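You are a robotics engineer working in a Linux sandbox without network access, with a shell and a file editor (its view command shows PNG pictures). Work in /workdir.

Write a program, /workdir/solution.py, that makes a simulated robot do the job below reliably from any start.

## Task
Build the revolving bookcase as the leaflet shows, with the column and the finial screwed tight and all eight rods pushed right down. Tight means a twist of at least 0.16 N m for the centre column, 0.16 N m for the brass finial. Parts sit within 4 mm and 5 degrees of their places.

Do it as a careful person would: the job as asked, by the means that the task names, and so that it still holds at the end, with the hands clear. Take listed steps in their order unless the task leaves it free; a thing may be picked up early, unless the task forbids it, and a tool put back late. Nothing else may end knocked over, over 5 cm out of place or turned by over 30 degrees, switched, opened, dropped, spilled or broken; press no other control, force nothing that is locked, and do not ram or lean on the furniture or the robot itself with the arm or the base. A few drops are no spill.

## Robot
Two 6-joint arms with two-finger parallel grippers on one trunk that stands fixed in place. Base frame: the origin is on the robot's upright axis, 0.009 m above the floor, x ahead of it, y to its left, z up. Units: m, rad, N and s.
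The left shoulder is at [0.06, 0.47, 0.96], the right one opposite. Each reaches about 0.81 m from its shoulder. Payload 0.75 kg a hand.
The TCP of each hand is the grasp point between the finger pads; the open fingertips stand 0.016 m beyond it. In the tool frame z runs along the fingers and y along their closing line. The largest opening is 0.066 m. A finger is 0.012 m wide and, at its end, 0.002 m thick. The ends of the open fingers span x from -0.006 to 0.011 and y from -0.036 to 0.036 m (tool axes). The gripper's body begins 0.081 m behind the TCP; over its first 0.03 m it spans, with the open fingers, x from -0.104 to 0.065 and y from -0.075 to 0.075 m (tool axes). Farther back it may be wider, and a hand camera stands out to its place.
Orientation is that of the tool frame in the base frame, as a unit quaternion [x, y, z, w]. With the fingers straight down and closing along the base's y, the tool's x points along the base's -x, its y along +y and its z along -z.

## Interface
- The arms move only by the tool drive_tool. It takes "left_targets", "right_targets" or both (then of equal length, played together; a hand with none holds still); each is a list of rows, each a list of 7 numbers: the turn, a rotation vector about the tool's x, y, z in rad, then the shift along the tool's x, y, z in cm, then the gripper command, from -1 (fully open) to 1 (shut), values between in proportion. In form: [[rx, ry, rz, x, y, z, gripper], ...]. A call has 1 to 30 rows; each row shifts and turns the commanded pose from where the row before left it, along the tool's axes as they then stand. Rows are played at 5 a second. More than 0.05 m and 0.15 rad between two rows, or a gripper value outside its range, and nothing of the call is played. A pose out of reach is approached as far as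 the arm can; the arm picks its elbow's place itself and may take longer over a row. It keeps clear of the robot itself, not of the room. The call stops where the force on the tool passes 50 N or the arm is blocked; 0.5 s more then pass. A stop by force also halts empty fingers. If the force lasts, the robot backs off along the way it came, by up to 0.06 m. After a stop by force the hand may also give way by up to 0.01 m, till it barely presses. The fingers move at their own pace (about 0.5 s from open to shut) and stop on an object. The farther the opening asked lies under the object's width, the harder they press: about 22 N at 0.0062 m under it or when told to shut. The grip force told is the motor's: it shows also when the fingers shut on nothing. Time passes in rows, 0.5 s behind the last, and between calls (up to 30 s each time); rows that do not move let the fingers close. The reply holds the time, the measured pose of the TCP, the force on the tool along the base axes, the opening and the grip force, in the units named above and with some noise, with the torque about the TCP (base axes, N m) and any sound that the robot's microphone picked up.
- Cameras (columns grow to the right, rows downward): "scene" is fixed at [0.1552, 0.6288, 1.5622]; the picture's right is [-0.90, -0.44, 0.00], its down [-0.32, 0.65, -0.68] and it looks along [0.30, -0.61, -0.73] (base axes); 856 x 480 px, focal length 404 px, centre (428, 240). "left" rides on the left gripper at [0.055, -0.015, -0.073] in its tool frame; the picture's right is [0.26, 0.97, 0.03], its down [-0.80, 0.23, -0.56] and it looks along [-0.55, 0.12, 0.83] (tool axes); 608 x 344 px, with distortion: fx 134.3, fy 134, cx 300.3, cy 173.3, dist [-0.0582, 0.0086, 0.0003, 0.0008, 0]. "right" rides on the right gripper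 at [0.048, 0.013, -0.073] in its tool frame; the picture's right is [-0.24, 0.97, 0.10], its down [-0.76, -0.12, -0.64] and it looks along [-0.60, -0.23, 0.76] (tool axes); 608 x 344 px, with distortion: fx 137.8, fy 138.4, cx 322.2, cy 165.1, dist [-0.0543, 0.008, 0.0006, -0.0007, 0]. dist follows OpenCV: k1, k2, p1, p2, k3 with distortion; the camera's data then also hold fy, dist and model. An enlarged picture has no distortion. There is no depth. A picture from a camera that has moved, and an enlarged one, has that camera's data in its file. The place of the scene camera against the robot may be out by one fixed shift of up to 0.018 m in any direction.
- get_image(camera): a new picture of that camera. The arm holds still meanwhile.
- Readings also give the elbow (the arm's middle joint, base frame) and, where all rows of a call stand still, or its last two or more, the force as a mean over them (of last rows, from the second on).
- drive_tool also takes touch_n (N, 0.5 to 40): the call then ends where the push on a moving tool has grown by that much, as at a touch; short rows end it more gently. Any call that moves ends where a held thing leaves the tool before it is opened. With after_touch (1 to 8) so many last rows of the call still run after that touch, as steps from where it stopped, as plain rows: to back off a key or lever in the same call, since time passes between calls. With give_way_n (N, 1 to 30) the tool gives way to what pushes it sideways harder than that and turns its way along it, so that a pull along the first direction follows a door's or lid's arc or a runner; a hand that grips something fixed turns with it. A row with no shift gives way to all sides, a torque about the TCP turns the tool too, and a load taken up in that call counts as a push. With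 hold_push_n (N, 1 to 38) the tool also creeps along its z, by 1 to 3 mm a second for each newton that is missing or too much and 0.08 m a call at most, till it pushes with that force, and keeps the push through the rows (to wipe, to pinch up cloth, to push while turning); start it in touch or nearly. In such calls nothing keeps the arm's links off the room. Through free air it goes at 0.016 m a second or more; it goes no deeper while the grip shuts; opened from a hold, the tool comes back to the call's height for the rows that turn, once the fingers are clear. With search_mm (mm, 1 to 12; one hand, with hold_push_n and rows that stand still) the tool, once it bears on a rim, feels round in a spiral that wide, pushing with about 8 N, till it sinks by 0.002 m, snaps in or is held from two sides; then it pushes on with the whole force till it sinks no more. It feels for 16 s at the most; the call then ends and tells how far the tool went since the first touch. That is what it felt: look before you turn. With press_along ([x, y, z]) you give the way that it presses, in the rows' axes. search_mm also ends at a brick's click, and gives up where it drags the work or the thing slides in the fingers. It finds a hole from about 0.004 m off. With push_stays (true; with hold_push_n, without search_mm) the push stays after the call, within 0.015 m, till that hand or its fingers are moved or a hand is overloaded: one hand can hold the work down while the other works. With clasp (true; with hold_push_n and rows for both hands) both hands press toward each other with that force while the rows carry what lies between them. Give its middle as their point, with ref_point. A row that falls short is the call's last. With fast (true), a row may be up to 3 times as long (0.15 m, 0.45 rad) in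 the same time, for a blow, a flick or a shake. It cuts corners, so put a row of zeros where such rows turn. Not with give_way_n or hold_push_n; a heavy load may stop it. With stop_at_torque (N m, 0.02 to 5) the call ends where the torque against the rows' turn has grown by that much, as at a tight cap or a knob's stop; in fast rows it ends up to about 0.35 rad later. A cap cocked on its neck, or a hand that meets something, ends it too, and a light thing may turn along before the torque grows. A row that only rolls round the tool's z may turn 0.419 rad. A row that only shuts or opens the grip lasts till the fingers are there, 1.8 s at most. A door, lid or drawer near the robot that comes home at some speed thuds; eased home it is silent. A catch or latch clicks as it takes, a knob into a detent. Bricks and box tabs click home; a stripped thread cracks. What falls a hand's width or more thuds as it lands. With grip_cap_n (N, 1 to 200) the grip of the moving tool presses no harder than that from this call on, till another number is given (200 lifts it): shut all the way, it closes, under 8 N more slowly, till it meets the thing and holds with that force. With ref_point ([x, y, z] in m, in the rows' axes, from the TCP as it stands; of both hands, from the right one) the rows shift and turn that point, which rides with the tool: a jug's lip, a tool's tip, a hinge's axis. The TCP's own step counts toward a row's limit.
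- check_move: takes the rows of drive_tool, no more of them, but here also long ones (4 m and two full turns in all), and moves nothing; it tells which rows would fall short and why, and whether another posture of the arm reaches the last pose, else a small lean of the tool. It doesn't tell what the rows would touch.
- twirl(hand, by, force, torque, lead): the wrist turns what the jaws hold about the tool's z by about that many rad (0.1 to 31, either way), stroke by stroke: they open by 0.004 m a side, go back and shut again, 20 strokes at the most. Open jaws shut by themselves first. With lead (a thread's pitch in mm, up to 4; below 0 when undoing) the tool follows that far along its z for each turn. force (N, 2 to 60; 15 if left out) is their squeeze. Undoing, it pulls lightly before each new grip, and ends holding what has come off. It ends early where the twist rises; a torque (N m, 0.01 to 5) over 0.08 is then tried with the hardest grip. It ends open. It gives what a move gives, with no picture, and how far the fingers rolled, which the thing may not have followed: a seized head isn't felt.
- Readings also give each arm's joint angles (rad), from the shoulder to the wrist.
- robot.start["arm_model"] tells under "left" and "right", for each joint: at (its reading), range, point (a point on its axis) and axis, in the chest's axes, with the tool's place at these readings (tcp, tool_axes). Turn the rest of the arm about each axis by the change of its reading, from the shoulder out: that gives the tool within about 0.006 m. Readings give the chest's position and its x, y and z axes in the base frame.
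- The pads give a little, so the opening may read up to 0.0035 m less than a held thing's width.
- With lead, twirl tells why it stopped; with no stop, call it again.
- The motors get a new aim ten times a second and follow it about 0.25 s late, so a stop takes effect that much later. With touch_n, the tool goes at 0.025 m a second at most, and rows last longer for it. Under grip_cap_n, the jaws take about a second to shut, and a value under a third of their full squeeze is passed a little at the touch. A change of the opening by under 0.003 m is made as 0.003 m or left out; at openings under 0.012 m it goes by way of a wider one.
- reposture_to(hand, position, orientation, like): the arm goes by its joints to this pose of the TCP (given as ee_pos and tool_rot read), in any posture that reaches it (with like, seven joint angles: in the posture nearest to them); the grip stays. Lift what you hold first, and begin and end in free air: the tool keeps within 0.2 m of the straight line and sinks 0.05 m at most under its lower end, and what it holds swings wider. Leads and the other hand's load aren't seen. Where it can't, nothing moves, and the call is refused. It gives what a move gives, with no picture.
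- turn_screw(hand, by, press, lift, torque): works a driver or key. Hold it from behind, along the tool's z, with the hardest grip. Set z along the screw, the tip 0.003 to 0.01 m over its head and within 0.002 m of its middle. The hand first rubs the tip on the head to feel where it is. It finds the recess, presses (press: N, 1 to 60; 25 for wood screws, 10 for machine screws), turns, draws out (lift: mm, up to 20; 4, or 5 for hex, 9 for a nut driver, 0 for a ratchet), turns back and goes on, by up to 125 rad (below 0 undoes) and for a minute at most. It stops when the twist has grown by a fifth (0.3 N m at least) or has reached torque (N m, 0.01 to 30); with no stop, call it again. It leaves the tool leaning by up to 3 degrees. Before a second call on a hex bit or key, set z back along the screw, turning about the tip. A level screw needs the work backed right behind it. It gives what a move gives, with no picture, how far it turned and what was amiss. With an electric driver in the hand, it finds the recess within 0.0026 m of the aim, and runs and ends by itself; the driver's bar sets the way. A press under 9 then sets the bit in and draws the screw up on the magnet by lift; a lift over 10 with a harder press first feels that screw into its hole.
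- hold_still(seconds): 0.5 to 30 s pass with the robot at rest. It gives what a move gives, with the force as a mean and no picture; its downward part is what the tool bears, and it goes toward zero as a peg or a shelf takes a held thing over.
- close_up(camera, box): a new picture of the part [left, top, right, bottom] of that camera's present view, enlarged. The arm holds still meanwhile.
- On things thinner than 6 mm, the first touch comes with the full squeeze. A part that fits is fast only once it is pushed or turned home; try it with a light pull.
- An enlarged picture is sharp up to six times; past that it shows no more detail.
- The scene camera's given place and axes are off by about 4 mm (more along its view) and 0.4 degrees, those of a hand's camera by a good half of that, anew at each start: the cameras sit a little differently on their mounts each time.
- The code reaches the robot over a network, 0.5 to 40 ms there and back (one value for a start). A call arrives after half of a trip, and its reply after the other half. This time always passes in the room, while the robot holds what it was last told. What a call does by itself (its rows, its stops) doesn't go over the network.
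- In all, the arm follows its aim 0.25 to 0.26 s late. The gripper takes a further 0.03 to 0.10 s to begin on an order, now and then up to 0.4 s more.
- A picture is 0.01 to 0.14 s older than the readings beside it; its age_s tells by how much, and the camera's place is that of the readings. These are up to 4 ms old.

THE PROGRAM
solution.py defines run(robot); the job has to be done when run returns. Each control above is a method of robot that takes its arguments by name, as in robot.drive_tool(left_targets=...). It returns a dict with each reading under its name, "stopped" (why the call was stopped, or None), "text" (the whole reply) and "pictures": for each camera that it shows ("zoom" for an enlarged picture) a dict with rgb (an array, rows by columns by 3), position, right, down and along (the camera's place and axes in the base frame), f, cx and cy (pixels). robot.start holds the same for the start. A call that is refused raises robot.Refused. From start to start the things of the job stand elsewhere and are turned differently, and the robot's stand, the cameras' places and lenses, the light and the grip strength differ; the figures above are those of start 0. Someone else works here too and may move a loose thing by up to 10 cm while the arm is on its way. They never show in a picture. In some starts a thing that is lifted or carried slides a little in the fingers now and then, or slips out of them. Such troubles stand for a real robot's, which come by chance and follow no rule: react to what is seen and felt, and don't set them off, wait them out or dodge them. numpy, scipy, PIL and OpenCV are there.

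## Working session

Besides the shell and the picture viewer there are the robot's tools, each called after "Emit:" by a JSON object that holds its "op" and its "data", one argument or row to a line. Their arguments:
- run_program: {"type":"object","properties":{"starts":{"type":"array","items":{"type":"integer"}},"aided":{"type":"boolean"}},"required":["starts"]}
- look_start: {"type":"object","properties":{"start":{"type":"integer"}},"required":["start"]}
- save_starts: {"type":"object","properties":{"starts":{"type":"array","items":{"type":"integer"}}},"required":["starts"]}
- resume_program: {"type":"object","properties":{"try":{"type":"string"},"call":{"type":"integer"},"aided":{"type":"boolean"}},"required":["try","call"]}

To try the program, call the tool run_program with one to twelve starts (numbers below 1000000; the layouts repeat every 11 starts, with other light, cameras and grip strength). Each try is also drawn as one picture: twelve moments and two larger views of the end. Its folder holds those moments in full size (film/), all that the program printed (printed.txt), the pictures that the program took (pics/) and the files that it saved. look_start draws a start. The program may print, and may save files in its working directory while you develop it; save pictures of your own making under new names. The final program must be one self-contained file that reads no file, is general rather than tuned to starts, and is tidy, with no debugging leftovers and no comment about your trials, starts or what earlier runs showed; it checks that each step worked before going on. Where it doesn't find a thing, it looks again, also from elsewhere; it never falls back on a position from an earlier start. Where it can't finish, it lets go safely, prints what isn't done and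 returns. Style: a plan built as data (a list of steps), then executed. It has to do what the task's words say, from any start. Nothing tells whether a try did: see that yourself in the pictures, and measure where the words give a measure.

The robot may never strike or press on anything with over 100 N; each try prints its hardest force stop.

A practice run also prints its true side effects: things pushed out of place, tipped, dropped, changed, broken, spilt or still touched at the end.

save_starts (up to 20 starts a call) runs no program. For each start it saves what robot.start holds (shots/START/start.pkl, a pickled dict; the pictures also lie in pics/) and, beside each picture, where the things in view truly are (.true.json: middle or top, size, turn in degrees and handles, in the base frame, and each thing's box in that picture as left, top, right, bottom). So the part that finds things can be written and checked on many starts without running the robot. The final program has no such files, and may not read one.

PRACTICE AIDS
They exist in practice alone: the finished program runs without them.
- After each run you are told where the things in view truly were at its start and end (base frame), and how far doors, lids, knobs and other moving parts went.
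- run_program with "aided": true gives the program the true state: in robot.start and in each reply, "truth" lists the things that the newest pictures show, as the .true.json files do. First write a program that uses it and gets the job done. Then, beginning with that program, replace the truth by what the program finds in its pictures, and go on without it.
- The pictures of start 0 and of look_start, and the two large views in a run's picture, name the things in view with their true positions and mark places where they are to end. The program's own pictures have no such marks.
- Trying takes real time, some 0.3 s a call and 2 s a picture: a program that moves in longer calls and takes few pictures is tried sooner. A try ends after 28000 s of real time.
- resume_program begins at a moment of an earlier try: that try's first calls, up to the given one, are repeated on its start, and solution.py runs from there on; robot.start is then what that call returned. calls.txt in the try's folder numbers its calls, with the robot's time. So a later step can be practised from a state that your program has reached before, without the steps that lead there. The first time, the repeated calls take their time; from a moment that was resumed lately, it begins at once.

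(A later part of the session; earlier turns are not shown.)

```bash
cd /workdir && wc -l src/*.py && cat src/i_job.py
```

```text
   105 src/a_geom.py
   239 src/b_shapes.py
   199 src/b_tree.py
   276 src/c_vision.py
    78 src/d_kin.py
   216 src/e_arm.py
   199 src/f_scene.py
   160 src/g_plan.py
   503 src/h_hands.py
   452 src/i_job.py
  2427 total


# ---------------------------------------------------------------- the job

LANDMARKS = ("shelf", "top", "rack", "stand", "foot")
SMALL_PARTS = ("column", "ring", "finial")
SCREWED = ("column", "finial")
SWEEP = 156 * MM


def from_stretch(points, a, b):
    """Level distances of points from the stretch between a and b."""
    run, offsets = (b - a)[:2], (points - a)[..., :2]
    share = np.clip(offsets @ run / max(run @ run, 1e-9), 0, 1)
    return np.linalg.norm(offsets - share[..., None] * run, axis=-1)


def some_of(frames, count):
    return np.random.default_rng(0).permutation(frames)[:count]


class Job:
    """The steps of the build. Each one checks its own result and may be run again after a setback."""

    def __init__(self, robot):
        self.robot, self.scene = robot, Scene(robot)
        self.hands = Hands(self.scene)
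        self.belief, self.pilot = self.scene.belief, self.hands.pilot
        self.site, self.wanted, self.berth = None, None, None

    def find(self, part, tiles):
        """Looks for a part, or a holder with what stands in it, anywhere in some close-ups; tells whether it is there."""
        scene = self.scene
        content, slots = HOLDERS.get(part.kind, (None, ()))
        inside = [other for other in scene.parts if other.parent is part]
        slots = () if part in scene.parts else slots
        places = [slot[:3, 3] for slot in slots] + [part.local(other.place) for other in inside if content]
        fits = scene.search(part.filled(places) if places else part, tiles, [part, *inside])
        if fits:
            scene.rest(part, fits[0].found.frame, spread([15, 15, 0.1], [0, 0, 4]))
            for slot in slots:
                scene.put(Body(content), part, part.seat(slot), spread([1.2, 0.7, 0.7], [1.2, 1.2 * (content == "rod"), 0.5]))
            scene.observe(fits[0].view, part)
        return bool(fits)

    def find_loose(self, part, tiles):
        """As find, for a known part that may have fallen or been knocked over."""
        scene, others = self.scene, [other for other in self.scene.parts if other is not part] + [self.scene.plinth]
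        for fit in scene.search(part, tiles, [part], fallen=True)[:2]:
            with contextlib.suppress(Setback):
                scene.put(part, scene.table, fit.found.frame, spread(8, 4), pose(fit.found.ball()[0]))
                self.hands.gauge(part, fit.view.camera)
                if part.corners()[:, 2].min() < scene.height:
                    scene.rest(part, part.frame, spread(2, 1))
                if scene.unease(part, others) < 0.4:
                    return True
        return False

    def nearest_arm(self, place):
        return min(self.scene.arms, key=lambda arm: away(place, arm.shoulder))

    def lookouts(self, spots):
        """The camera of a hand that is held over each of some spots of the table in turn, and that spot."""
        for spot in (np.r_[spot[:2], self.scene.height] for spot in spots):
            arm = self.nearest_arm(spot)
            with contextlib.suppress(Setback):
                self.hands.employ(arm)
                self.pilot.overlook(arm, spot)
                yield arm.camera, spot

    def vantages(self, *likely):
        """Sets of close-ups of the likely spots and then of the whole table: with the arms parked, and from over it."""
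        scene = self.scene
        self.hands.employ(None)
        for spot in likely:
            yield scene.tiles(scene.camera, spot[:2] + [[-0.13], [0.13]])
        for spots in (likely, [(0.42, side * out) for out in (0.1, 0.4) for side in (1, -1)]):
            for camera, spot in self.lookouts(spots):
                yield scene.tiles(camera, spot[:2] + [[-0.25], [0.25]])
            yield scene.tiles(scene.camera)

    def seek(self, part, *likely):
        find = self.find_loose if part in self.scene.parts and part.kind in TUMBLES else self.find
        if not any(find(part, tiles) for tiles in self.vantages(*likely)):
            raise Setback(f"the {part.kind} is nowhere to be seen")

    def missing(self):
        return (Body(kind, size=self.belief.size) for kind in LANDMARKS + SMALL_PARTS if not self.scene.every(kind))

    def survey(self):
        """Finds what the scene camera shows, and looks further only while there is too little to calibrate on."""
        for tiles in self.vantages():
            for part in self.missing():
                self.find(part, tiles)
            if sum(part.kind in LANDMARKS for part in self.missing()) < 2:
                return
        raise Setback("too few parts are to be seen")

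    def gather(self):
        """Finds the parts that were hidden, and where the table has room."""
        scene = self.scene
        for part in self.missing():
            self.seek(part)
        for camera, _ in self.lookouts([(0.42, -0.42), (0.42, 0.42)]):
            scene.map_table(camera)
        self.hands.employ(None)
        for part in scene.parts:
            scene.look(scene.camera, part)
        scene.map_table(scene.camera)

    def calibrate(self):
        """Looks at the large parts from many postures, which tells where each arm and camera truly is."""
        scene = self.scene
        for arm in scene.arms:
            self.hands.employ(arm)
            near = sorted((part for part in scene.parts if part.kind in LANDMARKS), key=lambda part: norm(part.place - arm.shoulder))[:3]
            for count, roll in enumerate((0, 0, 0, 1.2, -1.2, 1.2, -1.2, 1.2, -1.2)):
                try:
                    self.pilot.inspect(arm, near[count % 3], (0.24, 0.36), (-0.2, 0.9), (roll - 0.4, roll + 0.4), 60 * MM)
                except Setback:
                    continue
                for part in near[count % 3:] + near[:count % 3]:
                    scene.look(arm.camera, part, self.hands.leeway(part) if count > 2 else None)
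            if self.belief.doubt(arm.tool, near[0], arm.tool.place)[3:].max() > 0.6 * DEG:
                raise Setback(f"the {arm.name} hand's camera saw too little")

    def choose_site(self, arm):
        """Where the bookcase revolves freely, both arms reach it and the given one gets right over its axis."""
        scene, sweep = self.scene, SWEEP * self.belief.size
        sites = np.stack(np.meshgrid(np.arange(0.19 + sweep, 0.5, 0.004), np.arange(-0.2, 0.2, 0.004), [scene.height]), -1).reshape(-1, 3)
        cost = 30 * np.maximum(away(sites, arm.shoulder) - 0.522, 0) + away(sites, scene.other(arm).shoulder)
        for kind, radius, weight in (("rack", sweep + 0.015, 30), ("stand", sweep + 0.015, 30), ("top", 0.1, 60), ("top", sweep + 0.01, 3)):
            cost += weight * np.maximum(radius - scene.the(kind).distance(sites), 0)
        return sites[cost.argmin()]

    def fetch(self, part, goals, rise, liking=None, **wishes):
        """Takes a part in a way that gets it to one of the goals, if need be by setting it down elsewhere first."""
        self.wanted, self.berth = part, None
        for arm in self.scene.arms:
            if arm.load:
                move = arm.load is part and self.hands.regoal(arm, goals, rise, liking)
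                if move:
                    return move
                self.hands.put_back()
        for relays in (2, 1, 0):
            move = self.hands.plan(part, goals, rise, liking, **wishes)
            if move:
                self.hands.take(part, move)
                return move
            if not (relays and part.parent is self.scene.table and self.relay(part, goals, rise, liking)):
                raise Setback(f"the {part.kind} is out of reach")

    def relay(self, part, goals, rise, liking):
        """Stands a part where it can be taken on to the goals, or else lays it where it can be stood up; tells whether it did."""
        attitudes = [np.eye(3)] * (part.kind not in ("partition", "rod"))
        if lies(part, part.frame):
            attitudes.append(swing(part.axis, unit(level(part.axis))) @ part.frame[:3, :3])
        for axes in attitudes:
            stops = some_of(self.scene.free_stops(part, axes), 3000)
            extra = self.hands.onward(part, stops, some_of(goals, 200), rise, liking) + away(stops[:, :3, 3], part.place)
            move = self.hands.plan(part, stops, 80 * MM, extra=extra)
            if move:
                self.hands.take(part, move)
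                self.hands.set_down(move, stops[move.choice])
                return True
            goals, rise, liking = stops[np.isfinite(extra)], 80 * MM, None
        return False

    def stow(self, part, holder, turns):
        """Puts a stray partition or rod back in its holder, from which it can be taken the right way."""
        slots = np.array(HOLDERS[holder.kind][1])
        slots = slots[self.vacant(holder, part.kind, slots[:, :3, 3])]
        depth = holder.outline[:, 2].max() - slots[0, 2, 3]
        move, goal = self.fetch_for(part, holder, (slots[:, None] @ turns).reshape(-1, 4, 4), depth)
        self.hands.seat(move, goal, depth * MM, 10 * MM)

    def make_room(self):
        """Stands aside what is in the bookcase's way. What is screwed on goes to the arm that has more room for it."""
        scene, size = self.scene, self.belief.size
        spots = scene.free_stops(scene.the("column"))[:, :3, 3]
        arm = max(scene.arms, key=lambda arm: (away(spots, arm.shoulder) < 0.45).sum())
        self.site = site = self.choose_site(arm)

        def leeway(points, kind):
            track = from_stretch(points, scene.the("foot").place, site) - 0.081 * size
            return np.minimum(track, away(points, site) - SWEEP * size - 0.025) if kind in SCREWED else track

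        for kind in ("shelf", "column", "finial", "ring"):
            part = scene.the(kind)
            stranded = kind in SCREWED and away(part.place, arm.shoulder) > 0.55
            if leeway(skin_of(part, part.frame), kind).min() < 0.012 or stranded or lies(part, part.frame) or part.parent is not scene.table:
                stops = scene.free_stops(part)
                reach = np.min([away(stops[:, :3, 3], one.shoulder) for one in ([arm] if kind in SCREWED else scene.arms)], axis=0)
                goals = stops[(leeway(skin_of(part, stops), kind).min(1) > 0.025) & (reach < 0.53) & (reach > 0.26)]
                move = self.fetch(part, goals, 80 * MM, extra=2 * away(goals[:, :3, 3], part.place))
                self.hands.set_down(move, goals[move.choice])

    def draw_foot(self):
        """Slides the foot, which is too heavy to lift, to the site; one finger pushes on the spindle."""
        foot = self.wanted = self.scene.the("foot")
        for _ in range(5):
            shift = level(self.site - foot.place)
            if norm(shift) < 7 * MM:
                self.hands.focus = foot.place + np.outer([0.06, 0.22], EZ), self.scene.parts, 0.3
                return
            across = foot.frame[:3, :3].T @ np.cross(EZ, unit(shift))
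            move = self.hands.plan(foot, shifted(foot.frame, shift)[None], 60 * MM, lambda axes: 8 * (axes[:, :, 1] @ across) ** 2)
            if move is None:
                raise Setback("the foot is out of reach")
            self.hands.seize(foot, move)
            self.hands.drag(foot, move, shift)
        raise Setback("the foot does not come")

    def fetch_for(self, part, host, seats, depth, **wishes):
        """Takes a part to the best of the seats, which are given in the host's mm; returns the move and that seat as a node."""
        move = self.fetch(part, host.seat(seats), (depth + 22) * MM, **wishes)
        self.berth = Node(inverse(host.frame) @ host.seat(seats[move.choice]), host)
        return move, self.berth

    def stack(self, kind, host, height, depth, turns=ANY_TURN):
        """Threads a part onto the bookcase's axis."""
        part, host = self.scene.the(kind), self.scene.the(host)
        if part.parent is not host:
            move, goal = self.fetch_for(part, host, pose(height * EZ) @ turns, depth)
            self.hands.seat(move, goal, depth * MM * host.size)
        self.hands.examine(part)

    @property
    def station(self):
        """The bearing, from the bookcase's axis, at which rods go in: between the robot and the arm that fetches them."""
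        arm = self.nearest_arm(self.scene.the("stand").place)
        return bearing(arm.shoulder - self.site) + arm.side * 45 * DEG

    def stack_board(self, kind, host, height, depth):
        """The shelf goes on with a pair of rod holes at the station, and the top square with it."""
        yaw = self.station - bearing(ROD_HOLES[:2].sum(0)) if kind == "shelf" else self.scene.the("shelf").yaw
        self.stack(kind, host, height, depth, upright(np.zeros(3), yaw - self.scene.the(host).yaw) @ QUARTERS)

    def screw(self, kind, host, height):
        hands, part, host = self.hands, self.scene.the(kind), self.scene.the(host)
        if part.parent is host:
            move = self.regrip(part, plumb)
        else:
            move, goal = self.fetch_for(part, host, pose((height + 6.5) * EZ) @ ANY_TURN, 5, liking=plumb)
            hands.start_thread(move.arm, goal)
            self.scene.put(part, host, shifted(goal.frame, -1 * MM * EZ), SEATED)
        hands.let_go(move.arm, move.handle, 5 * MM)
        hands.tighten(part, move)
        self.scene.put(part, host, host.seat(pose(height * EZ)), spread([0.3, 0.3, 2], 0.3))
        hands.review(move.arm)
        hands.examine(part)
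        if host.local(part.place)[2] > height + 3.5:
            raise Setback(f"the {kind} got tight short of its seat")

    def regrip(self, part, liking):
        move = self.hands.plan(part, part.frame[None], 30 * MM, liking)
        if move is None:
            raise Setback(f"the {part.kind} is out of reach")
        self.hands.seize(part, move)
        return move

    def fitted(self, kind):
        return [part for part in self.scene.every(kind) if part.parent is self.scene.the("shelf")]

    def vacant(self, host, kind, places):
        """Which of the places in a host hold no part of that kind."""
        there = [part.place for part in self.scene.every(kind) if part.parent is host]
        return np.array([all(away(place, other) > 12 * MM for other in there) for place in host.at(places)])

    def next_of(self, kind):
        """Of the parts of a kind that are still to go in, one that has left its holder, or else the nearest to an arm."""
        left = [part for part in self.scene.every(kind) if part.parent is not self.scene.the("shelf")]
        return min(left, key=lambda part: (in_holder(part), min(away(part.place, arm.shoulder) for arm in self.scene.arms)))

    def host_of(self, part):
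        """What a part rests on, or was taken from."""
        return self.hands.origin[0].parent if any(arm.load is part for arm in self.scene.arms) else part.parent

    def slot_partition(self, number):
        """Brings a partition in from the side, just over the shelf, and lowers it into a groove that is turned within reach."""
        if len(self.fitted("partition")) >= number:
            return
        hands, shelf, part = self.hands, self.scene.the("shelf"), self.next_of("partition")
        grooves = shifted(GROOVES[self.vacant(shelf, "partition", GROOVES[:, :3, 3])], 8 * EZ)
        seats = np.r_[grooves, grooves @ QUARTERS[2]]

        def asides():
            return shelf.seat(np.r_[grooves, grooves])[:, :3, :3] @ [22 * MM, 22 * MM, 0]

        def manner(arm, tools):
            return hands.effort(arm, shifted(tools, np.repeat(asides(), len(tools) // len(seats), 0)), 35 * MM)

        if self.host_of(part) is self.scene.table:
            self.stow(part, self.scene.the("rack"), QUARTERS[::2])
        if self.fitted("partition") and in_holder(part):
            hands.present(self.fitted("partition"), [0, np.pi / 2, -np.pi / 2], lambda: hands.plan(part, shelf.seat(seats), 30 * MM, manner=manner))
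        move, goal = self.fetch_for(part, shelf, seats, 8.5, manner=manner)
        hands.bring(move.arm, goal, 8.5 * MM, asides()[move.choice])
        hands.lower(move.arm, goal, 8.5 * MM)
        hands.release(move, goal, 50 * MM)

    def straighten(self):
        """Stands up any partition that leans in its groove."""
        hands = self.hands
        for _ in range(6):
            for part in self.fitted("partition"):
                hands.gauge(part)
            part = max(self.fitted("partition"), key=lambda part: tilt(part.offset))
            if tilt(part.offset) < 2 * DEG:
                return
            part.offset = upright(part.offset[:3, 3], bearing(part.offset[:, 0]))
            hands.present(self.fitted("rod") or [other for other in self.fitted("partition") if other is not part],
                          np.arange(-180, 180, 20) * DEG, lambda: hands.flank(part))
            hands.right(part)
        raise Setback("the partitions do not stay upright")

    def thread_rod(self, rod):
        """Turns a vacant hole to the station and feeds a rod's tip through the top board there."""
        hands, shelf, top = self.hands, self.scene.the("shelf"), self.scene.the("top")
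        holes = ROD_HOLES[self.vacant(shelf, "rod", ROD_HOLES)]
        offsets = np.array([wrap(self.station - shelf.yaw - bearing(hole)) for hole in holes])
        nearest = np.abs(offsets).argmin()
        if len(holes) == len(ROD_HOLES):
            pair = apply(upright(shelf.place, self.station - bearing(ROD_HOLES[:2].sum(0))), 0.95 * ROD_HOLES[:2] * shelf.size * MM)
            hands.focus = np.concatenate([pair + height * EZ for height in (0.03, 0.1, 0.22)]), self.scene.every("rod"), 0.23
        elif abs(offsets[nearest]) > 30 * DEG and in_holder(rod):
            hands.revolve(self.fitted("rod"), offsets[np.abs(offsets - offsets[nearest]) < 0.4].mean())
        outward = unit(level(shelf.at(holes[nearest]) - shelf.place))
        mouth = ROD_HOLES[away(top.at(ROD_HOLES), shelf.at(holes[nearest])).argmin()]

        def manner(arm, tools):
            overhang = np.abs(top.local((tools @ arm.mount)[:, :3, 3])[:, :2]).max(1)
            return 4 * (1 - (tools[:, :3, 1] @ outward) ** 2) + 1.5 * ramp(overhang, 130, 110) + hands.effort(arm, tools, -0.17)

        move, goal = self.fetch_for(rod, top, pose(mouth) @ ANY_TURN, 10, manner=manner)
        self.berth = Node(shifted(goal.offset, -162 * MM * top.size * EZ), top)
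        hands.bring(move.arm, goal, 10 * MM)
        hands.lower(move.arm, goal, 10 * MM, 4 * MM)
        hands.origin = self.berth, move

    def insert_rod(self, number):
        hands, shelf, top = self.hands, self.scene.the("shelf"), self.scene.the("top")
        while len(self.fitted("rod")) < number:
            rod = self.next_of("rod")
            if self.host_of(rod) is self.scene.table:
                self.stow(rod, self.scene.the("stand"), ANY_TURN)
            if self.host_of(rod) is not top:
                self.thread_rod(rod)
            hole = ROD_HOLES[away(shelf.at(ROD_HOLES), rod.place).argmin()]
            move, goal = self.fetch_for(rod, shelf, pose(hole + 8 * EZ) @ ANY_TURN, 8.5)
            top.offset = top.offset @ upright(np.zeros(3), self.skew)
            hands.plunge(move.arm, goal, 8.5 * MM)
            move.arm.press(8.0)
            hands.shortfall(move.arm, goal)
            hands.release(move, goal, 40 * MM)
            self.check_rod(rod)

    @property
    def skew(self):
        """The turn that would set the top board square with the shelf."""
        return wrap(self.scene.the("shelf").yaw - self.scene.the("top").yaw, np.pi / 2)

    def check_rod(self, rod):
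        self.hands.gauge(rod)
        if rod.parent.local(rod.place)[2] > 12:
            self.belief.attach(rod, self.scene.the("top"))
            raise Setback("a rod is not right down")

    def check_all(self):
        """Makes sure that the later steps have upset nothing."""
        self.insert_rod(len(ROD_HOLES))
        self.straighten()
        for rod in self.fitted("rod"):
            self.check_rod(rod)
        for arm in self.scene.arms:
            self.hands.review(arm)
        if abs(self.skew) > 1.2 * DEG:
            self.hands.revolve(self.fitted("rod"), 0)

    def trace(self, part, place):
        """Finds a part that left the fingers at a place: back where it came from, where it was to go, or lying about."""
        for seat in (self.hands.origin[0], self.berth):
            if seat and seat.parent is not self.scene.table and away(seat.place, place) < 20 * MM:
                self.scene.put(part, seat.parent, seat.frame, spread([1.5, 1.5, 3], 2))
                if any((self.scene.look(camera, part) or 0) > 0.7 for camera in self.hands.outlooks(part)):
                    return
        self.seek(part, place)

    def recover(self):
        """Frees the hand after a setback, and finds the wanted part again unless that is still held."""
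        scene, hands, part = self.scene, self.hands, self.wanted
        for arm in scene.arms:
            if arm.name not in hands.posts:
                hands.disengage(arm)
            if hands.focus:
                hands.review(arm)
        if hands.lost is not None:
            self.trace(part, hands.lost)
            hands.lost = None
        elif part and (in_holder(part) or part.parent is scene.table):
            loose = part.parent if in_holder(part) else part
            try:
                hands.confirm(loose)
            except Setback:
                self.seek(loose, loose.place)

    def stand_down(self):
        """Lets go of everything safely and clears the hands away."""
        for arm, means in itertools.product(self.scene.arms, (self.hands.put_back, self.hands.put_down)):
            with contextlib.suppress(Setback):
                if arm.load:
                    means()
        with contextlib.suppress(Setback):
            self.hands.employ(None)

    def attempt(self, step):
        """Runs a step, again and again while anything goes wrong; tells whether it got done."""
        for count in range(8):
            try:
                if count:
                    self.recover()
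                step.action(self, *step.arguments)
                return True
            except Exception as trouble:
                print(f"{step.title}: {trouble}")
        return False


Step = namedtuple("Step", "title action arguments", defaults=[()])
PLAN = [
    Step("find the parts", Job.survey),
    Step("calibrate the arms", Job.calibrate),
    Step("find the hidden parts", Job.gather),
    Step("make room", Job.make_room),
    Step("foot within reach", Job.draw_foot),
    Step("ring on the spindle", Job.stack, ("ring", "foot", 26, 62.5)),
    Step("shelf on the spindle", Job.stack_board, ("shelf", "foot", 36, 52.5)),
    Step("column screwed tight", Job.screw, ("column", "foot", 76)),
    *(Step(f"partition {n} in its groove", Job.slot_partition, (n,)) for n in range(1, 5)),
    Step("partitions upright", Job.straighten),
    Step("top board on the pin", Job.stack_board, ("top", "column", 130, 40)),
    *(Step(f"rod {n} pushed down", Job.insert_rod, (n,)) for n in range(1, 9)),
    Step("finial screwed tight", Job.screw, ("finial", "column", 158.5)),
    Step("everything in its place", Job.check_all),
]


def run(robot):
    job = Job(robot)
    undone = list(itertools.dropwhile(job.attempt, PLAN))
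    job.stand_down()
    print("Not done: " + "; ".join(step.title for step in undone) if undone else "The bookcase is built.")
```

```bash
cd /workdir && sed -n 1,420p src/h_hands.py
```

```text
# ---------------------------------------------------------------- taking, carrying and setting down

Handle = namedtuple("Handle", "spots pad opening leans cants", defaults=[(0,)])
Move = namedtuple("Move", "cost arm handle hold choice")

STANDING = {
    "foot": Handle([(0, 0, 48)], (2, 6), 44, range(0, 61, 10)),
    "ring": Handle([(0, 0, 6)], (3, 13), 64, range(-10, 31, 10)),
    "shelf": Handle([(0, 0, 25)], (3, 13), 64, range(-10, 51, 10)),
    "column": Handle([(0, 0, 114)], (1, 13), 62, range(-10, 51, 10)),
    "partition": Handle([(x, 0, 134) for x in (0, -22, 22, -44, 44)], (3, 13), 32, range(-70, 71, 10), range(-25, 26, 5)),
    "top": Handle([(0, 0, 17)], (3, 13), 64, range(-10, 41, 10)),
    "rod": Handle([(0, 0, 180)], (3, 13), 34, range(-30, 61, 10)),
    "finial": Handle([(0, 0, 7)], (1, 13), 54, range(-10, 31, 10)),
}
ACROSS = [side * lean for side in (1, -1) for lean in (45, 50, 60, 75, 90, 110, 130)]
LYING = {
    "ring": Handle([(0, 0, 8)], (3, 11), 64, ACROSS),
    "column": Handle([(0, 0, z) for z in (74, 40, 8, 117)], (3, 8), 52, ACROSS),
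    "rod": Handle([(0, 0, z) for z in (179, 145, 110, 75, 40)], (3, 13.5), 24, ACROSS),
    "finial": Handle([(0, 0, 8)], (3, 9), 48, ACROSS),
}
OUTER_END = Handle([(x, 0, z) for x in (-54, 54) for z in (60, 85)], (3, 13), 30, [*range(-90, -49, 10), *range(50, 91, 10)])
IN_GRIP = spread([1, 0.3, 1], [1.2, 2, 1])
SLIPPED = spread([2, 0.3, 3], [2, 6, 3])
SEATED = spread([0.3, 0.3, 0.7], [0.4, 0.4, 2])
LOOSE = {
    ("shelf", "foot"): spread(0.3, [0.3, 0.3, 6]),
    ("top", "column"): spread(0.3, [0.2, 0.2, 6]),
    ("partition", "shelf"): spread([0.5, 0.5, 2], [3, 0.4, 0.2]),
    ("rod", "shelf"): spread([1, 1, 4], [1.5, 1.5, 0]),
}
STROKE, PITCH, TIGHT = 2.3, 1.4 * MM, 0.18


def lies(part, frame):
    return part.kind in LYING and tilt(frame) > 1


def holds_on(part, frame, liking=None, handle=None):
    """The handle of a part that rests at a frame, the tool poses on it in the part's frame, and what each costs."""
    lying = lies(part, frame)
    handle = handle or (LYING if lying else STANDING)[part.kind]
    spins = bearing(-frame[2, :3]) + np.arange(-24, 25, 8) * DEG if lying else [0, np.pi] if part.kind == "partition" else SPINS
    spot, spin, lean, cant = (grid.ravel() for grid in np.meshgrid(
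        range(len(handle.spots)), spins, np.array(handle.leans) * DEG, np.array(handle.cants) * DEG))
    axes = rotations(2, spin + np.pi * (lying & (lean < 0))) @ rotations(1, -lean) @ rotations(0, cant) @ POINTING_DOWN
    spots = np.array(handle.spots)[spot] * part.size * MM
    cost = 0.8 * lean ** 2 + 30 * cant ** 2 + 10 * (axes[:, :, 1] @ frame[2, :3]) ** 2 + 600 * spots[:, 0] ** 2 + lying * np.sqrt(spot)
    return handle, pose(spots - axes @ pad(handle), axes), cost + (liking(axes) if liking else 0)


def squeezed(holds, handle):
    """The holds once the part is free, and the fingers have pressed it nearly square with them."""
    cant = np.arcsin(holds[..., 1, 2] * holds[..., 1, 1].round()) * (len(handle.cants) > 1)
    return holds @ pose(pad(handle), rotations(0, cant - np.clip(cant, -5 * DEG, 5 * DEG))) @ pose(-pad(handle))


def plumb(axes):
    """Allows only holds along the part's axis."""
    return np.where(axes[:, 2, 2] < -0.999, 0, np.inf)


def pad(handle):
    return MM * np.array([handle.pad[0], 0, handle.pad[1]])


def tool_for(part, frame, shift=np.zeros(3)):
    """The tool pose that has the held part at a frame."""
    return shifted(frame, shift) @ inverse(part.offset)


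def in_holder(part):
    return getattr(part.parent, "kind", None) in HOLDERS


def headroom(part, handle):
    """How far over its hold the hand is clear of a part, or the part clear of its holder."""
    return max(50 * MM, part.corners()[:, 2].max() - part.at(handle.spots[0])[2] + 20 * MM)


class Hands:
    """Picks parts up, carries them and lowers them into place."""

    def __init__(self, scene):
        self.scene, self.belief, self.pilot = scene, scene.belief, Pilot(scene)
        self.focus, self.posts, self.origin, self.girth, self.lost = None, {}, None, 0.0, None

    def effort(self, arm, tools, rise):
        cost = 0.5 * sum(awkwardness(arm.linkage.solve(shifted(tools, height * EZ))) for height in (0, rise))
        return np.where(tools[..., 2, 3] - HAND_LENGTH * tools[..., 2, 2] > self.scene.height + 60 * MM, cost, np.inf)

    def crowded(self, arm, tools, cost, rise, part, handle):
        """The costs of the cheapest tool poses, raised where the hand has little room; infinite for the rest."""
        order = np.argsort(cost)[:min(500, np.isfinite(cost).sum())]
        out = np.full(len(cost), np.inf)
        if len(order):
            room = np.min([self.pilot.elbow_room(arm, arm.linkage.solve(shifted(tools[order], height * EZ)), handle.opening * MM, part)
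                           for height in (4 * MM, rise / 2, rise)], axis=0)
            out[order] = np.where(room > 7 * MM, cost[order] + ramp(room, 25 * MM, 7 * MM) ** 2, np.inf)
        return out

    def grips(self, arm, part, liking=None):
        """The handle of a part, the holds on it that an arm can take, and what each costs."""
        handle, holds, cost = holds_on(part, part.frame, liking)
        picks, lift = part.frame @ holds, headroom(part, handle)
        cost = self.crowded(arm, picks, cost + self.effort(arm, picks, lift), lift, part, handle)
        return handle, holds[np.isfinite(cost)], cost[np.isfinite(cost)]

    def plan(self, part, goals, rise, liking=None, extra=0.0, manner=None):
        """The best way to carry a part to one of the goal frames, or None.

        Costs come from the liking for each hold, the extra for each goal and the manner of each last tool pose."""
        moves = []
        for arm in self.scene.arms:
            handle, holds, cost = self.grips(arm, part, liking)
            if len(holds) and len(goals):
                places = (goals[:, None] @ squeezed(holds, handle)).reshape(-1, 4, 4)
                total = np.add.outer(np.broadcast_to(extra, len(goals)), cost).ravel() + self.effort(arm, places, rise)
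                total = self.crowded(arm, places, total + (manner(arm, places) if manner else 0), rise, part, handle)
                choice, hold = divmod(int(total.argmin()), len(holds))
                moves.append(Move(total.min(), arm, handle, holds[hold], choice))
        return min((move for move in moves if np.isfinite(move.cost)), key=lambda move: move.cost, default=None)

    def onward(self, part, stops, goals, rise, liking):
        """For each frame where the part might be stood on its way, the least cost of going on from there."""
        if not (len(stops) and len(goals)):
            return np.full(len(stops), np.inf)
        _, holds, cost = holds_on(part, stops[0], liking)
        return np.min([(self.effort(arm, stops[:, None] @ holds, 80 * MM) + cost
                        + self.effort(arm, goals[:, None] @ holds, rise).min(0)).min(1) for arm in self.scene.arms], axis=0)

    def employ(self, arm):
        """Gives the table to one arm, while the other watches the focus; with none, both park."""
        focus = arm and self.focus
        for other in self.scene.arms:
            if other is not arm and self.posts.get(other.name, other) is not focus:
                self.posts.pop(other.name, None)
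                if focus is None:
                    self.pilot.park(other)
                else:
                    self.pilot.watch(other, *focus)
                self.posts[other.name] = focus
        self.posts.pop(arm and arm.name, None)

    def leeway(self, part):
        """What may have moved when a part is not where it was."""
        for arm in self.scene.arms:
            if part is arm.load:
                return part, SLIPPED, arm.tool.frame @ pose(14 * MM * EZ)
        if in_holder(part):
            return part.parent, 0.25 * SLID, part.parent.frame
        while part.parent is not self.scene.table:
            if (part.kind, part.parent.kind) in LOOSE:
                return part, LOOSE[part.kind, part.parent.kind], part.frame
            part = part.parent
        return part, SLID, pose(part.ball()[0])

    def confirm(self, part, *cameras):
        """Updates a part from the first camera that shows it, beginning with the given ones."""
        for camera in dict.fromkeys((*cameras, self.scene.camera, *(arm.camera for arm in self.scene.arms))):
            if (self.scene.look(camera, part, self.leeway(part)) or 0) >= TRUSTED:
                return
        raise Setback(f"the {part.kind} is not where it was")

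    def outlooks(self, part):
        """Cameras to look at a part with: as they stand, and then those of hands that are brought up to it."""
        arms = sorted(self.scene.arms, key=lambda arm: away(part.place, arm.shoulder))
        yield from (arms[0].camera, self.scene.camera, arms[1].camera)
        for arm in arms * 2:
            with contextlib.suppress(Setback):
                self.employ(arm)
                self.pilot.inspect(arm, part, *[(0.22, 0.4), (0.4, 1.45)] * (part.kind == "partition"))
                yield arm.camera

    def examine(self, part):
        """Confirms a part, if need be by going to look at it."""
        if not any((self.scene.look(camera, part, self.leeway(part)) or 0) >= TRUSTED for camera in self.outlooks(part)):
            raise Setback(f"the {part.kind} is not where it was")

    def gauge(self, part, *cameras):
        """Measures how a part sits, from as many places as it takes, beginning with the given cameras."""
        if part.parent is not self.scene.table:
            self.belief.loosen(*self.leeway(part))
        for camera in itertools.chain(cameras, self.outlooks(part)):
            self.scene.look(camera, part, self.leeway(part))
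            spot = part.at(STANDING[part.kind].spots).mean(0)
            if any(self.belief.doubt(part, other, spot)[:3].max() < 1.5 * MM for other in (part.parent, camera)):
                return
        raise Setback(f"the pictures do not show how the {part.kind} sits")

    def seize(self, part, move):
        """Comes down on a part with a look at each stage, and shuts the fingers on it."""
        arm, handle = move.arm, move.handle
        self.employ(arm)
        arm.opening, lift = handle.opening * MM, headroom(part, handle)
        self.pilot.travel(arm, shifted(part.frame @ move.hold, lift * EZ))
        for height, tolerance in ((0.7 * lift, 4 * MM), (4 * MM, 2.5 * MM)):
            self.confirm(part, arm.camera)
            arm.settle(shifted(part.frame @ move.hold, height * EZ), tolerance)
        self.confirm(part, arm.camera)
        self.pinch(part, arm, handle, apply(part.frame @ move.hold, pad(handle)))

    def pinch(self, part, arm, handle, spot):
        arm.trim(Node(pose(pad(handle)), arm.tool), spot, tolerance=0.7 * MM)
        arm.jaws(0)
        across = arm.tool.frame[:3, 1]
        self.girth = 2 * (0.1 - cast_rays(spot - 0.1 * across, across[None], [part])[0][0])
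        if not -min(5 * MM, 0.65 * self.girth) < arm.width - self.girth < 3 * MM:
            arm.jaws(handle.opening * MM)
            raise Setback(f"the fingers missed the {part.kind}")

    def take(self, part, move):
        arm, lift = move.arm, headroom(part, move.handle)
        self.seize(part, move)
        spot = apply(part.frame @ move.hold, pad(move.handle))
        across = arm.tool.frame[:3, 1]
        centred = shifted(part.frame, across * (across @ (arm.tool.place - spot)))
        self.origin = Node(part.offset, part.parent), move
        self.scene.put(part, arm.tool, centred, IN_GRIP, arm.tool.frame @ pose(pad(move.handle)))
        arm.load = part
        arm.settle(self.pilot.above(arm, lift), 4 * MM)
        righting = inverse(squeezed(move.hold, move.handle)) @ move.hold
        part.offset = righting @ part.offset
        self.belief.loosen(part, np.r_[np.zeros(3), 0.4 * turn_of(righting[:3, :3])], arm.tool.frame @ pose(pad(move.handle)))
        self.sight(arm)

    def drag(self, part, move, shift):
        """Slides a seized part over the table, leading it by as much as it takes."""
        arm, lead, done = move.arm, np.zeros(3), np.zeros(3)
        start, origin = arm.tool.frame, part.frame
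        for _ in range(20):
            stage = done + unit(shift - done) * min(norm(shift - done), 25 * MM)
            goal = arm.linkage.solve(shifted(start, stage + lead + 1 * MM * EZ))
            if norm(shift - done) < 3 * MM or norm(lead) > 45 * MM or not np.isfinite(goal).all():
                break
            arm.send([goal + np.sign(goal - arm.joints) * PLAY] * 2, 4 * MM)
            done = arm.tool.place - start[:3, 3]
            lead += (stage - done) * [0.6, 0.6, 0.3]
            done = level(done)
            self.scene.rest(part, shifted(origin, done), spread([5, 5, 0.1], 0))
        self.let_go(arm, move.handle, 70 * MM)
        self.confirm(part, arm.camera)

    def let_go(self, arm, handle, rise):
        arm.load = None
        arm.ease()
        arm.jaws(handle.opening * MM)
        arm.glide(self.pilot.above(arm, rise))

    def sight(self, arm, host=None):
        """Updates the part in the hand, and the part that is to take it, from every camera that looks their way."""
        scene, part, leeway = self.scene, arm.load, self.leeway(arm.load)
        self.belief.loosen(part, 0.1 * SLIPPED, leeway[2])
        cameras = [arm.camera, scene.camera] + [scene.other(arm).camera] * bool(self.focus)
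        if host and max(scene.look(camera, host, self.leeway(host)) or 0 for camera in cameras) < TRUSTED:
            self.review(arm)
        for slip in (SLIPPED, 2.5 * SLIPPED):
            shares = {scene.look(camera, part, (part, slip, leeway[2])) for camera in cameras} - {None}
            if not shares or max(shares) >= TRUSTED:
                return
        raise Setback(f"the {part.kind} is not as it was in the fingers")

    def bring(self, arm, goal, depth, aside=np.zeros(3)):
        """Carries the part in the hand to where it begins to enter the goal node, the given depth over it."""
        self.pilot.travel(arm, tool_for(arm.load, goal.frame, aside + (depth + 22 * MM) * EZ))
        self.sight(arm, goal.parent)
        arm.settle(tool_for(arm.load, goal.frame, aside + (depth + 14 * MM) * EZ), 3 * MM, arm.load)

    def shortfall(self, arm, goal):
        """Eases off after a descent, and tells how far over its goal the part in the hand came to a stop."""
        lowest = arm.joints
        arm.ease()
        self.sight(arm)
        return (arm.linkage.forward(lowest) @ arm.load.offset)[2, 3] - goal.place[2]

    def lower(self, arm, goal, depth, slack=2.5 * MM):
        """Feeds the part in the hand down to the goal node. Where it catches, it is lifted a little and aimed anew."""
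        part, height = arm.load, depth
        for attempt in range(12):
            nudge = 0.5 * MM * np.sqrt(max(attempt - 1, 0)) * heading(2.4 * attempt)
            arm.settle(tool_for(part, goal.frame, nudge + (height + 6 * MM) * EZ), 2 * MM, part)
            self.sight(arm, goal.parent)
            arm.trim(part, goal.place + nudge + height * EZ, 6 * MM)
            if min(height, depth) < 11 * MM:
                arm.sink(tool_for(part, goal.frame, -2 * MM * EZ), 5.0, swinging=True)
            elif arm.sink(tool_for(part, goal.frame, (height - 2.5 * MM) * EZ), 6.0, swinging=True):
                arm.sink(tool_for(part, goal.frame, nudge - 2 * MM * EZ))
            height = self.shortfall(arm, goal)
            if height < slack:
                return
        raise Setback(f"the {part.kind} does not go down")

    def plunge(self, arm, goal, depth):
        """Runs a rod that is through the top board down into the shelf. The board holds its neck, so the wrist aims its tip."""
        rod = arm.load
        for attempt in range(14):
            mouth = arm.linkage.solve(tool_for(rod, goal.frame, depth * EZ))
            arm.settle(arm.linkage.forward(mouth + SHOULDER * 5 * MM / arm.levers[2, 1]), 1.5 * MM, rod)
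            self.sight(arm, goal.parent)
            way = arm.linkage.jacobian(arm.joints, rod.place)[:3, 1]
            if away(rod.place + way * (goal.place[2] + depth - rod.place[2]) / way[2], goal.place) < (2 + 0.1 * attempt) * MM:
                arm.sink(tool_for(rod, goal.frame, -2 * MM * EZ), 5.0, swinging=True)
                if self.shortfall(arm, goal) < 4 * MM:
                    return
        raise Setback("the rod does not find its hole in the shelf")

    def release(self, move, goal, rise):
        """Lets go of a part that has been lowered to its goal, once the hand no longer holds it askew."""
        arm, part = move.arm, move.arm.load
        self.square(arm, move.handle, tool_for(part, goal.frame))
        self.scene.put(part, goal.parent, goal.frame, SEATED)
        self.let_go(arm, move.handle, rise)
        self.review(arm)

    def seat(self, move, goal, depth, slack=2.5 * MM):
        self.bring(move.arm, goal, depth)
        self.lower(move.arm, goal, depth, slack)
        self.release(move, goal, depth + 15 * MM)

    def square(self, arm, handle, tool):
        """Shifts the pads, at their present height, to where the given tool pose has them."""
        pads = Node(pose(pad(handle)), arm.tool)
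        arm.trim(pads, pads.place + level(apply(tool, pad(handle)) - pads.place), tolerance=0.7 * MM)

    def regoal(self, arm, goals, rise, liking):
        """The move that takes the part in the hand, as it is now held, to the nearest goal within reach; else None."""
        move, tools = self.origin[1], tool_for(arm.load, goals)
        cost = self.effort(arm, tools, rise) + 5 * np.linalg.norm(tools - arm.tool.frame, axis=(1, 2))
        cost += liking(move.hold[None, :3, :3]) if liking else 0
        return move._replace(choice=cost.argmin()) if np.isfinite(cost).any() else None

    def put_back(self):
        """Returns the part in the hand to where it was taken from."""
        home, move = self.origin
        if home.parent is self.scene.table:
            self.set_down(move, home.frame)
        else:
            self.seat(move, home, 32 * MM, 10 * MM)

    def put_down(self):
        """Lowers the part in the hand onto whatever is below it, and lets go."""
        move = self.origin[1]
        move.arm.sink(shifted(move.arm.tool.frame, (self.scene.height - move.arm.tool.place[2]) * EZ), 5.0)
        self.let_go(move.arm, move.handle, 50 * MM)

    def disengage(self, arm):
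        """After a setback: draws the hand up, and opens it unless it still carries a part."""
        part = arm.load
        arm.ease()
        if part and arm.width < max(self.girth - 12 * MM, 2 * MM):
            home, arm.load, self.lost = self.origin[0], None, part.place
            self.scene.put(part, home.parent, home.frame, spread([2, 2, 0.5], [1, 1, 2]))
        if not arm.load:
            arm.jaws(max(arm.opening, min(arm.width + 22 * MM, WIDEST)))
        arm.glide(self.pilot.above(arm, 15 * MM if arm.load else 50 * MM))

    def review(self, arm):
        """Looks how far the bookcase slid, and its boards turned, under the hand."""
        scene = self.scene
        self.belief.loosen(scene.the("foot"), 0.1 * SLID)
        for part in self.boards or [scene.the("foot")]:
            self.belief.loosen(part, spread(0, [0, 0, 1.5]))
            views = [scene.view(camera, part.corners(), 30 * MM) for camera in (scene.camera, scene.other(arm).camera)]
            if max(scene.observe(view, part, self.leeway(part)) or 0 for view in views) < TRUSTED:
                self.reacquire(part, views)

    def reacquire(self, board, views):
        """Finds a board of the bookcase that has turned or slid a long way."""
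        start, slid = board.offset, self.leeway(self.scene.the("foot"))
        self.belief.loosen(board, spread(0, [0, 0, 5]))
        for angle in sorted(np.arange(-40, 41, 10) * DEG, key=abs):
            board.offset = start @ upright(np.zeros(3), angle)
            if any((self.scene.observe(view, board, slid) or 0) >= TRUSTED for view in views):
                return
        board.offset = start

    def wind(self, arm, force=0.0):
        """Turns the gripped part clockwise, as far as the wrist goes; tells whether it got tight on the way."""
        stiff = False
        while arm.joints[5] < STROKE - 0.1:
            arm.press(force, min(0.4 if stiff else 0.77, STROKE - arm.joints[5]))
            if stiff and arm.torque[2] > TIGHT:
                return True
            stiff = arm.torque[2] > TIGHT
        return False

    def start_thread(self, arm, goal):
        """Sets the part in the hand on its thread and gives it a first turn, until it withstands a light pull."""
        part = arm.load
        goal.offset = goal.offset @ upright(np.zeros(3), arm.linkage.solve(tool_for(part, goal.frame))[5] + STROKE)
        for _ in range(4):
            self.bring(arm, goal, 5 * MM)
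            self.lower(arm, goal, 5 * MM, 2 * MM)
            self.wind(arm, 5.0)
            height = arm.tool.place[2]
            arm.press(-6.0)
            if arm.tool.place[2] < height + 3 * MM:
                return
            arm.glide(self.pilot.above(arm, 15 * MM))
        raise Setback(f"the {part.kind} does not catch the thread")

    def tighten(self, part, move):
        """Screws a part down, stroke by stroke, with the open fingers already around it."""
        arm, handle = move.arm, move.handle
        for _ in range(11):
            arm.follow(np.linspace(arm.joints, np.r_[arm.joints[:5], -STROKE], 4)[1:])
            self.belief.loosen(part, spread([0, 0, 0.5], 0))
            self.review(arm)
            self.confirm(part, self.scene.other(arm).camera, arm.camera)
            spot, axes = part.at(handle.spots[0]), swing(arm.tool.axis, -EZ) @ arm.tool.frame[:3, :3]
            arm.settle(pose(spot - axes @ pad(handle) + 2 * MM * EZ, axes), 2.5 * MM)
            self.pinch(part, arm, handle, spot)
            tight = self.wind(arm)
            part.offset = shifted(part.offset, -PITCH * (arm.joints[5] + STROKE) / (2 * np.pi) * EZ)
            self.let_go(arm, handle, headroom(part, handle) if tight else 5 * MM)
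            if tight:
                return
```

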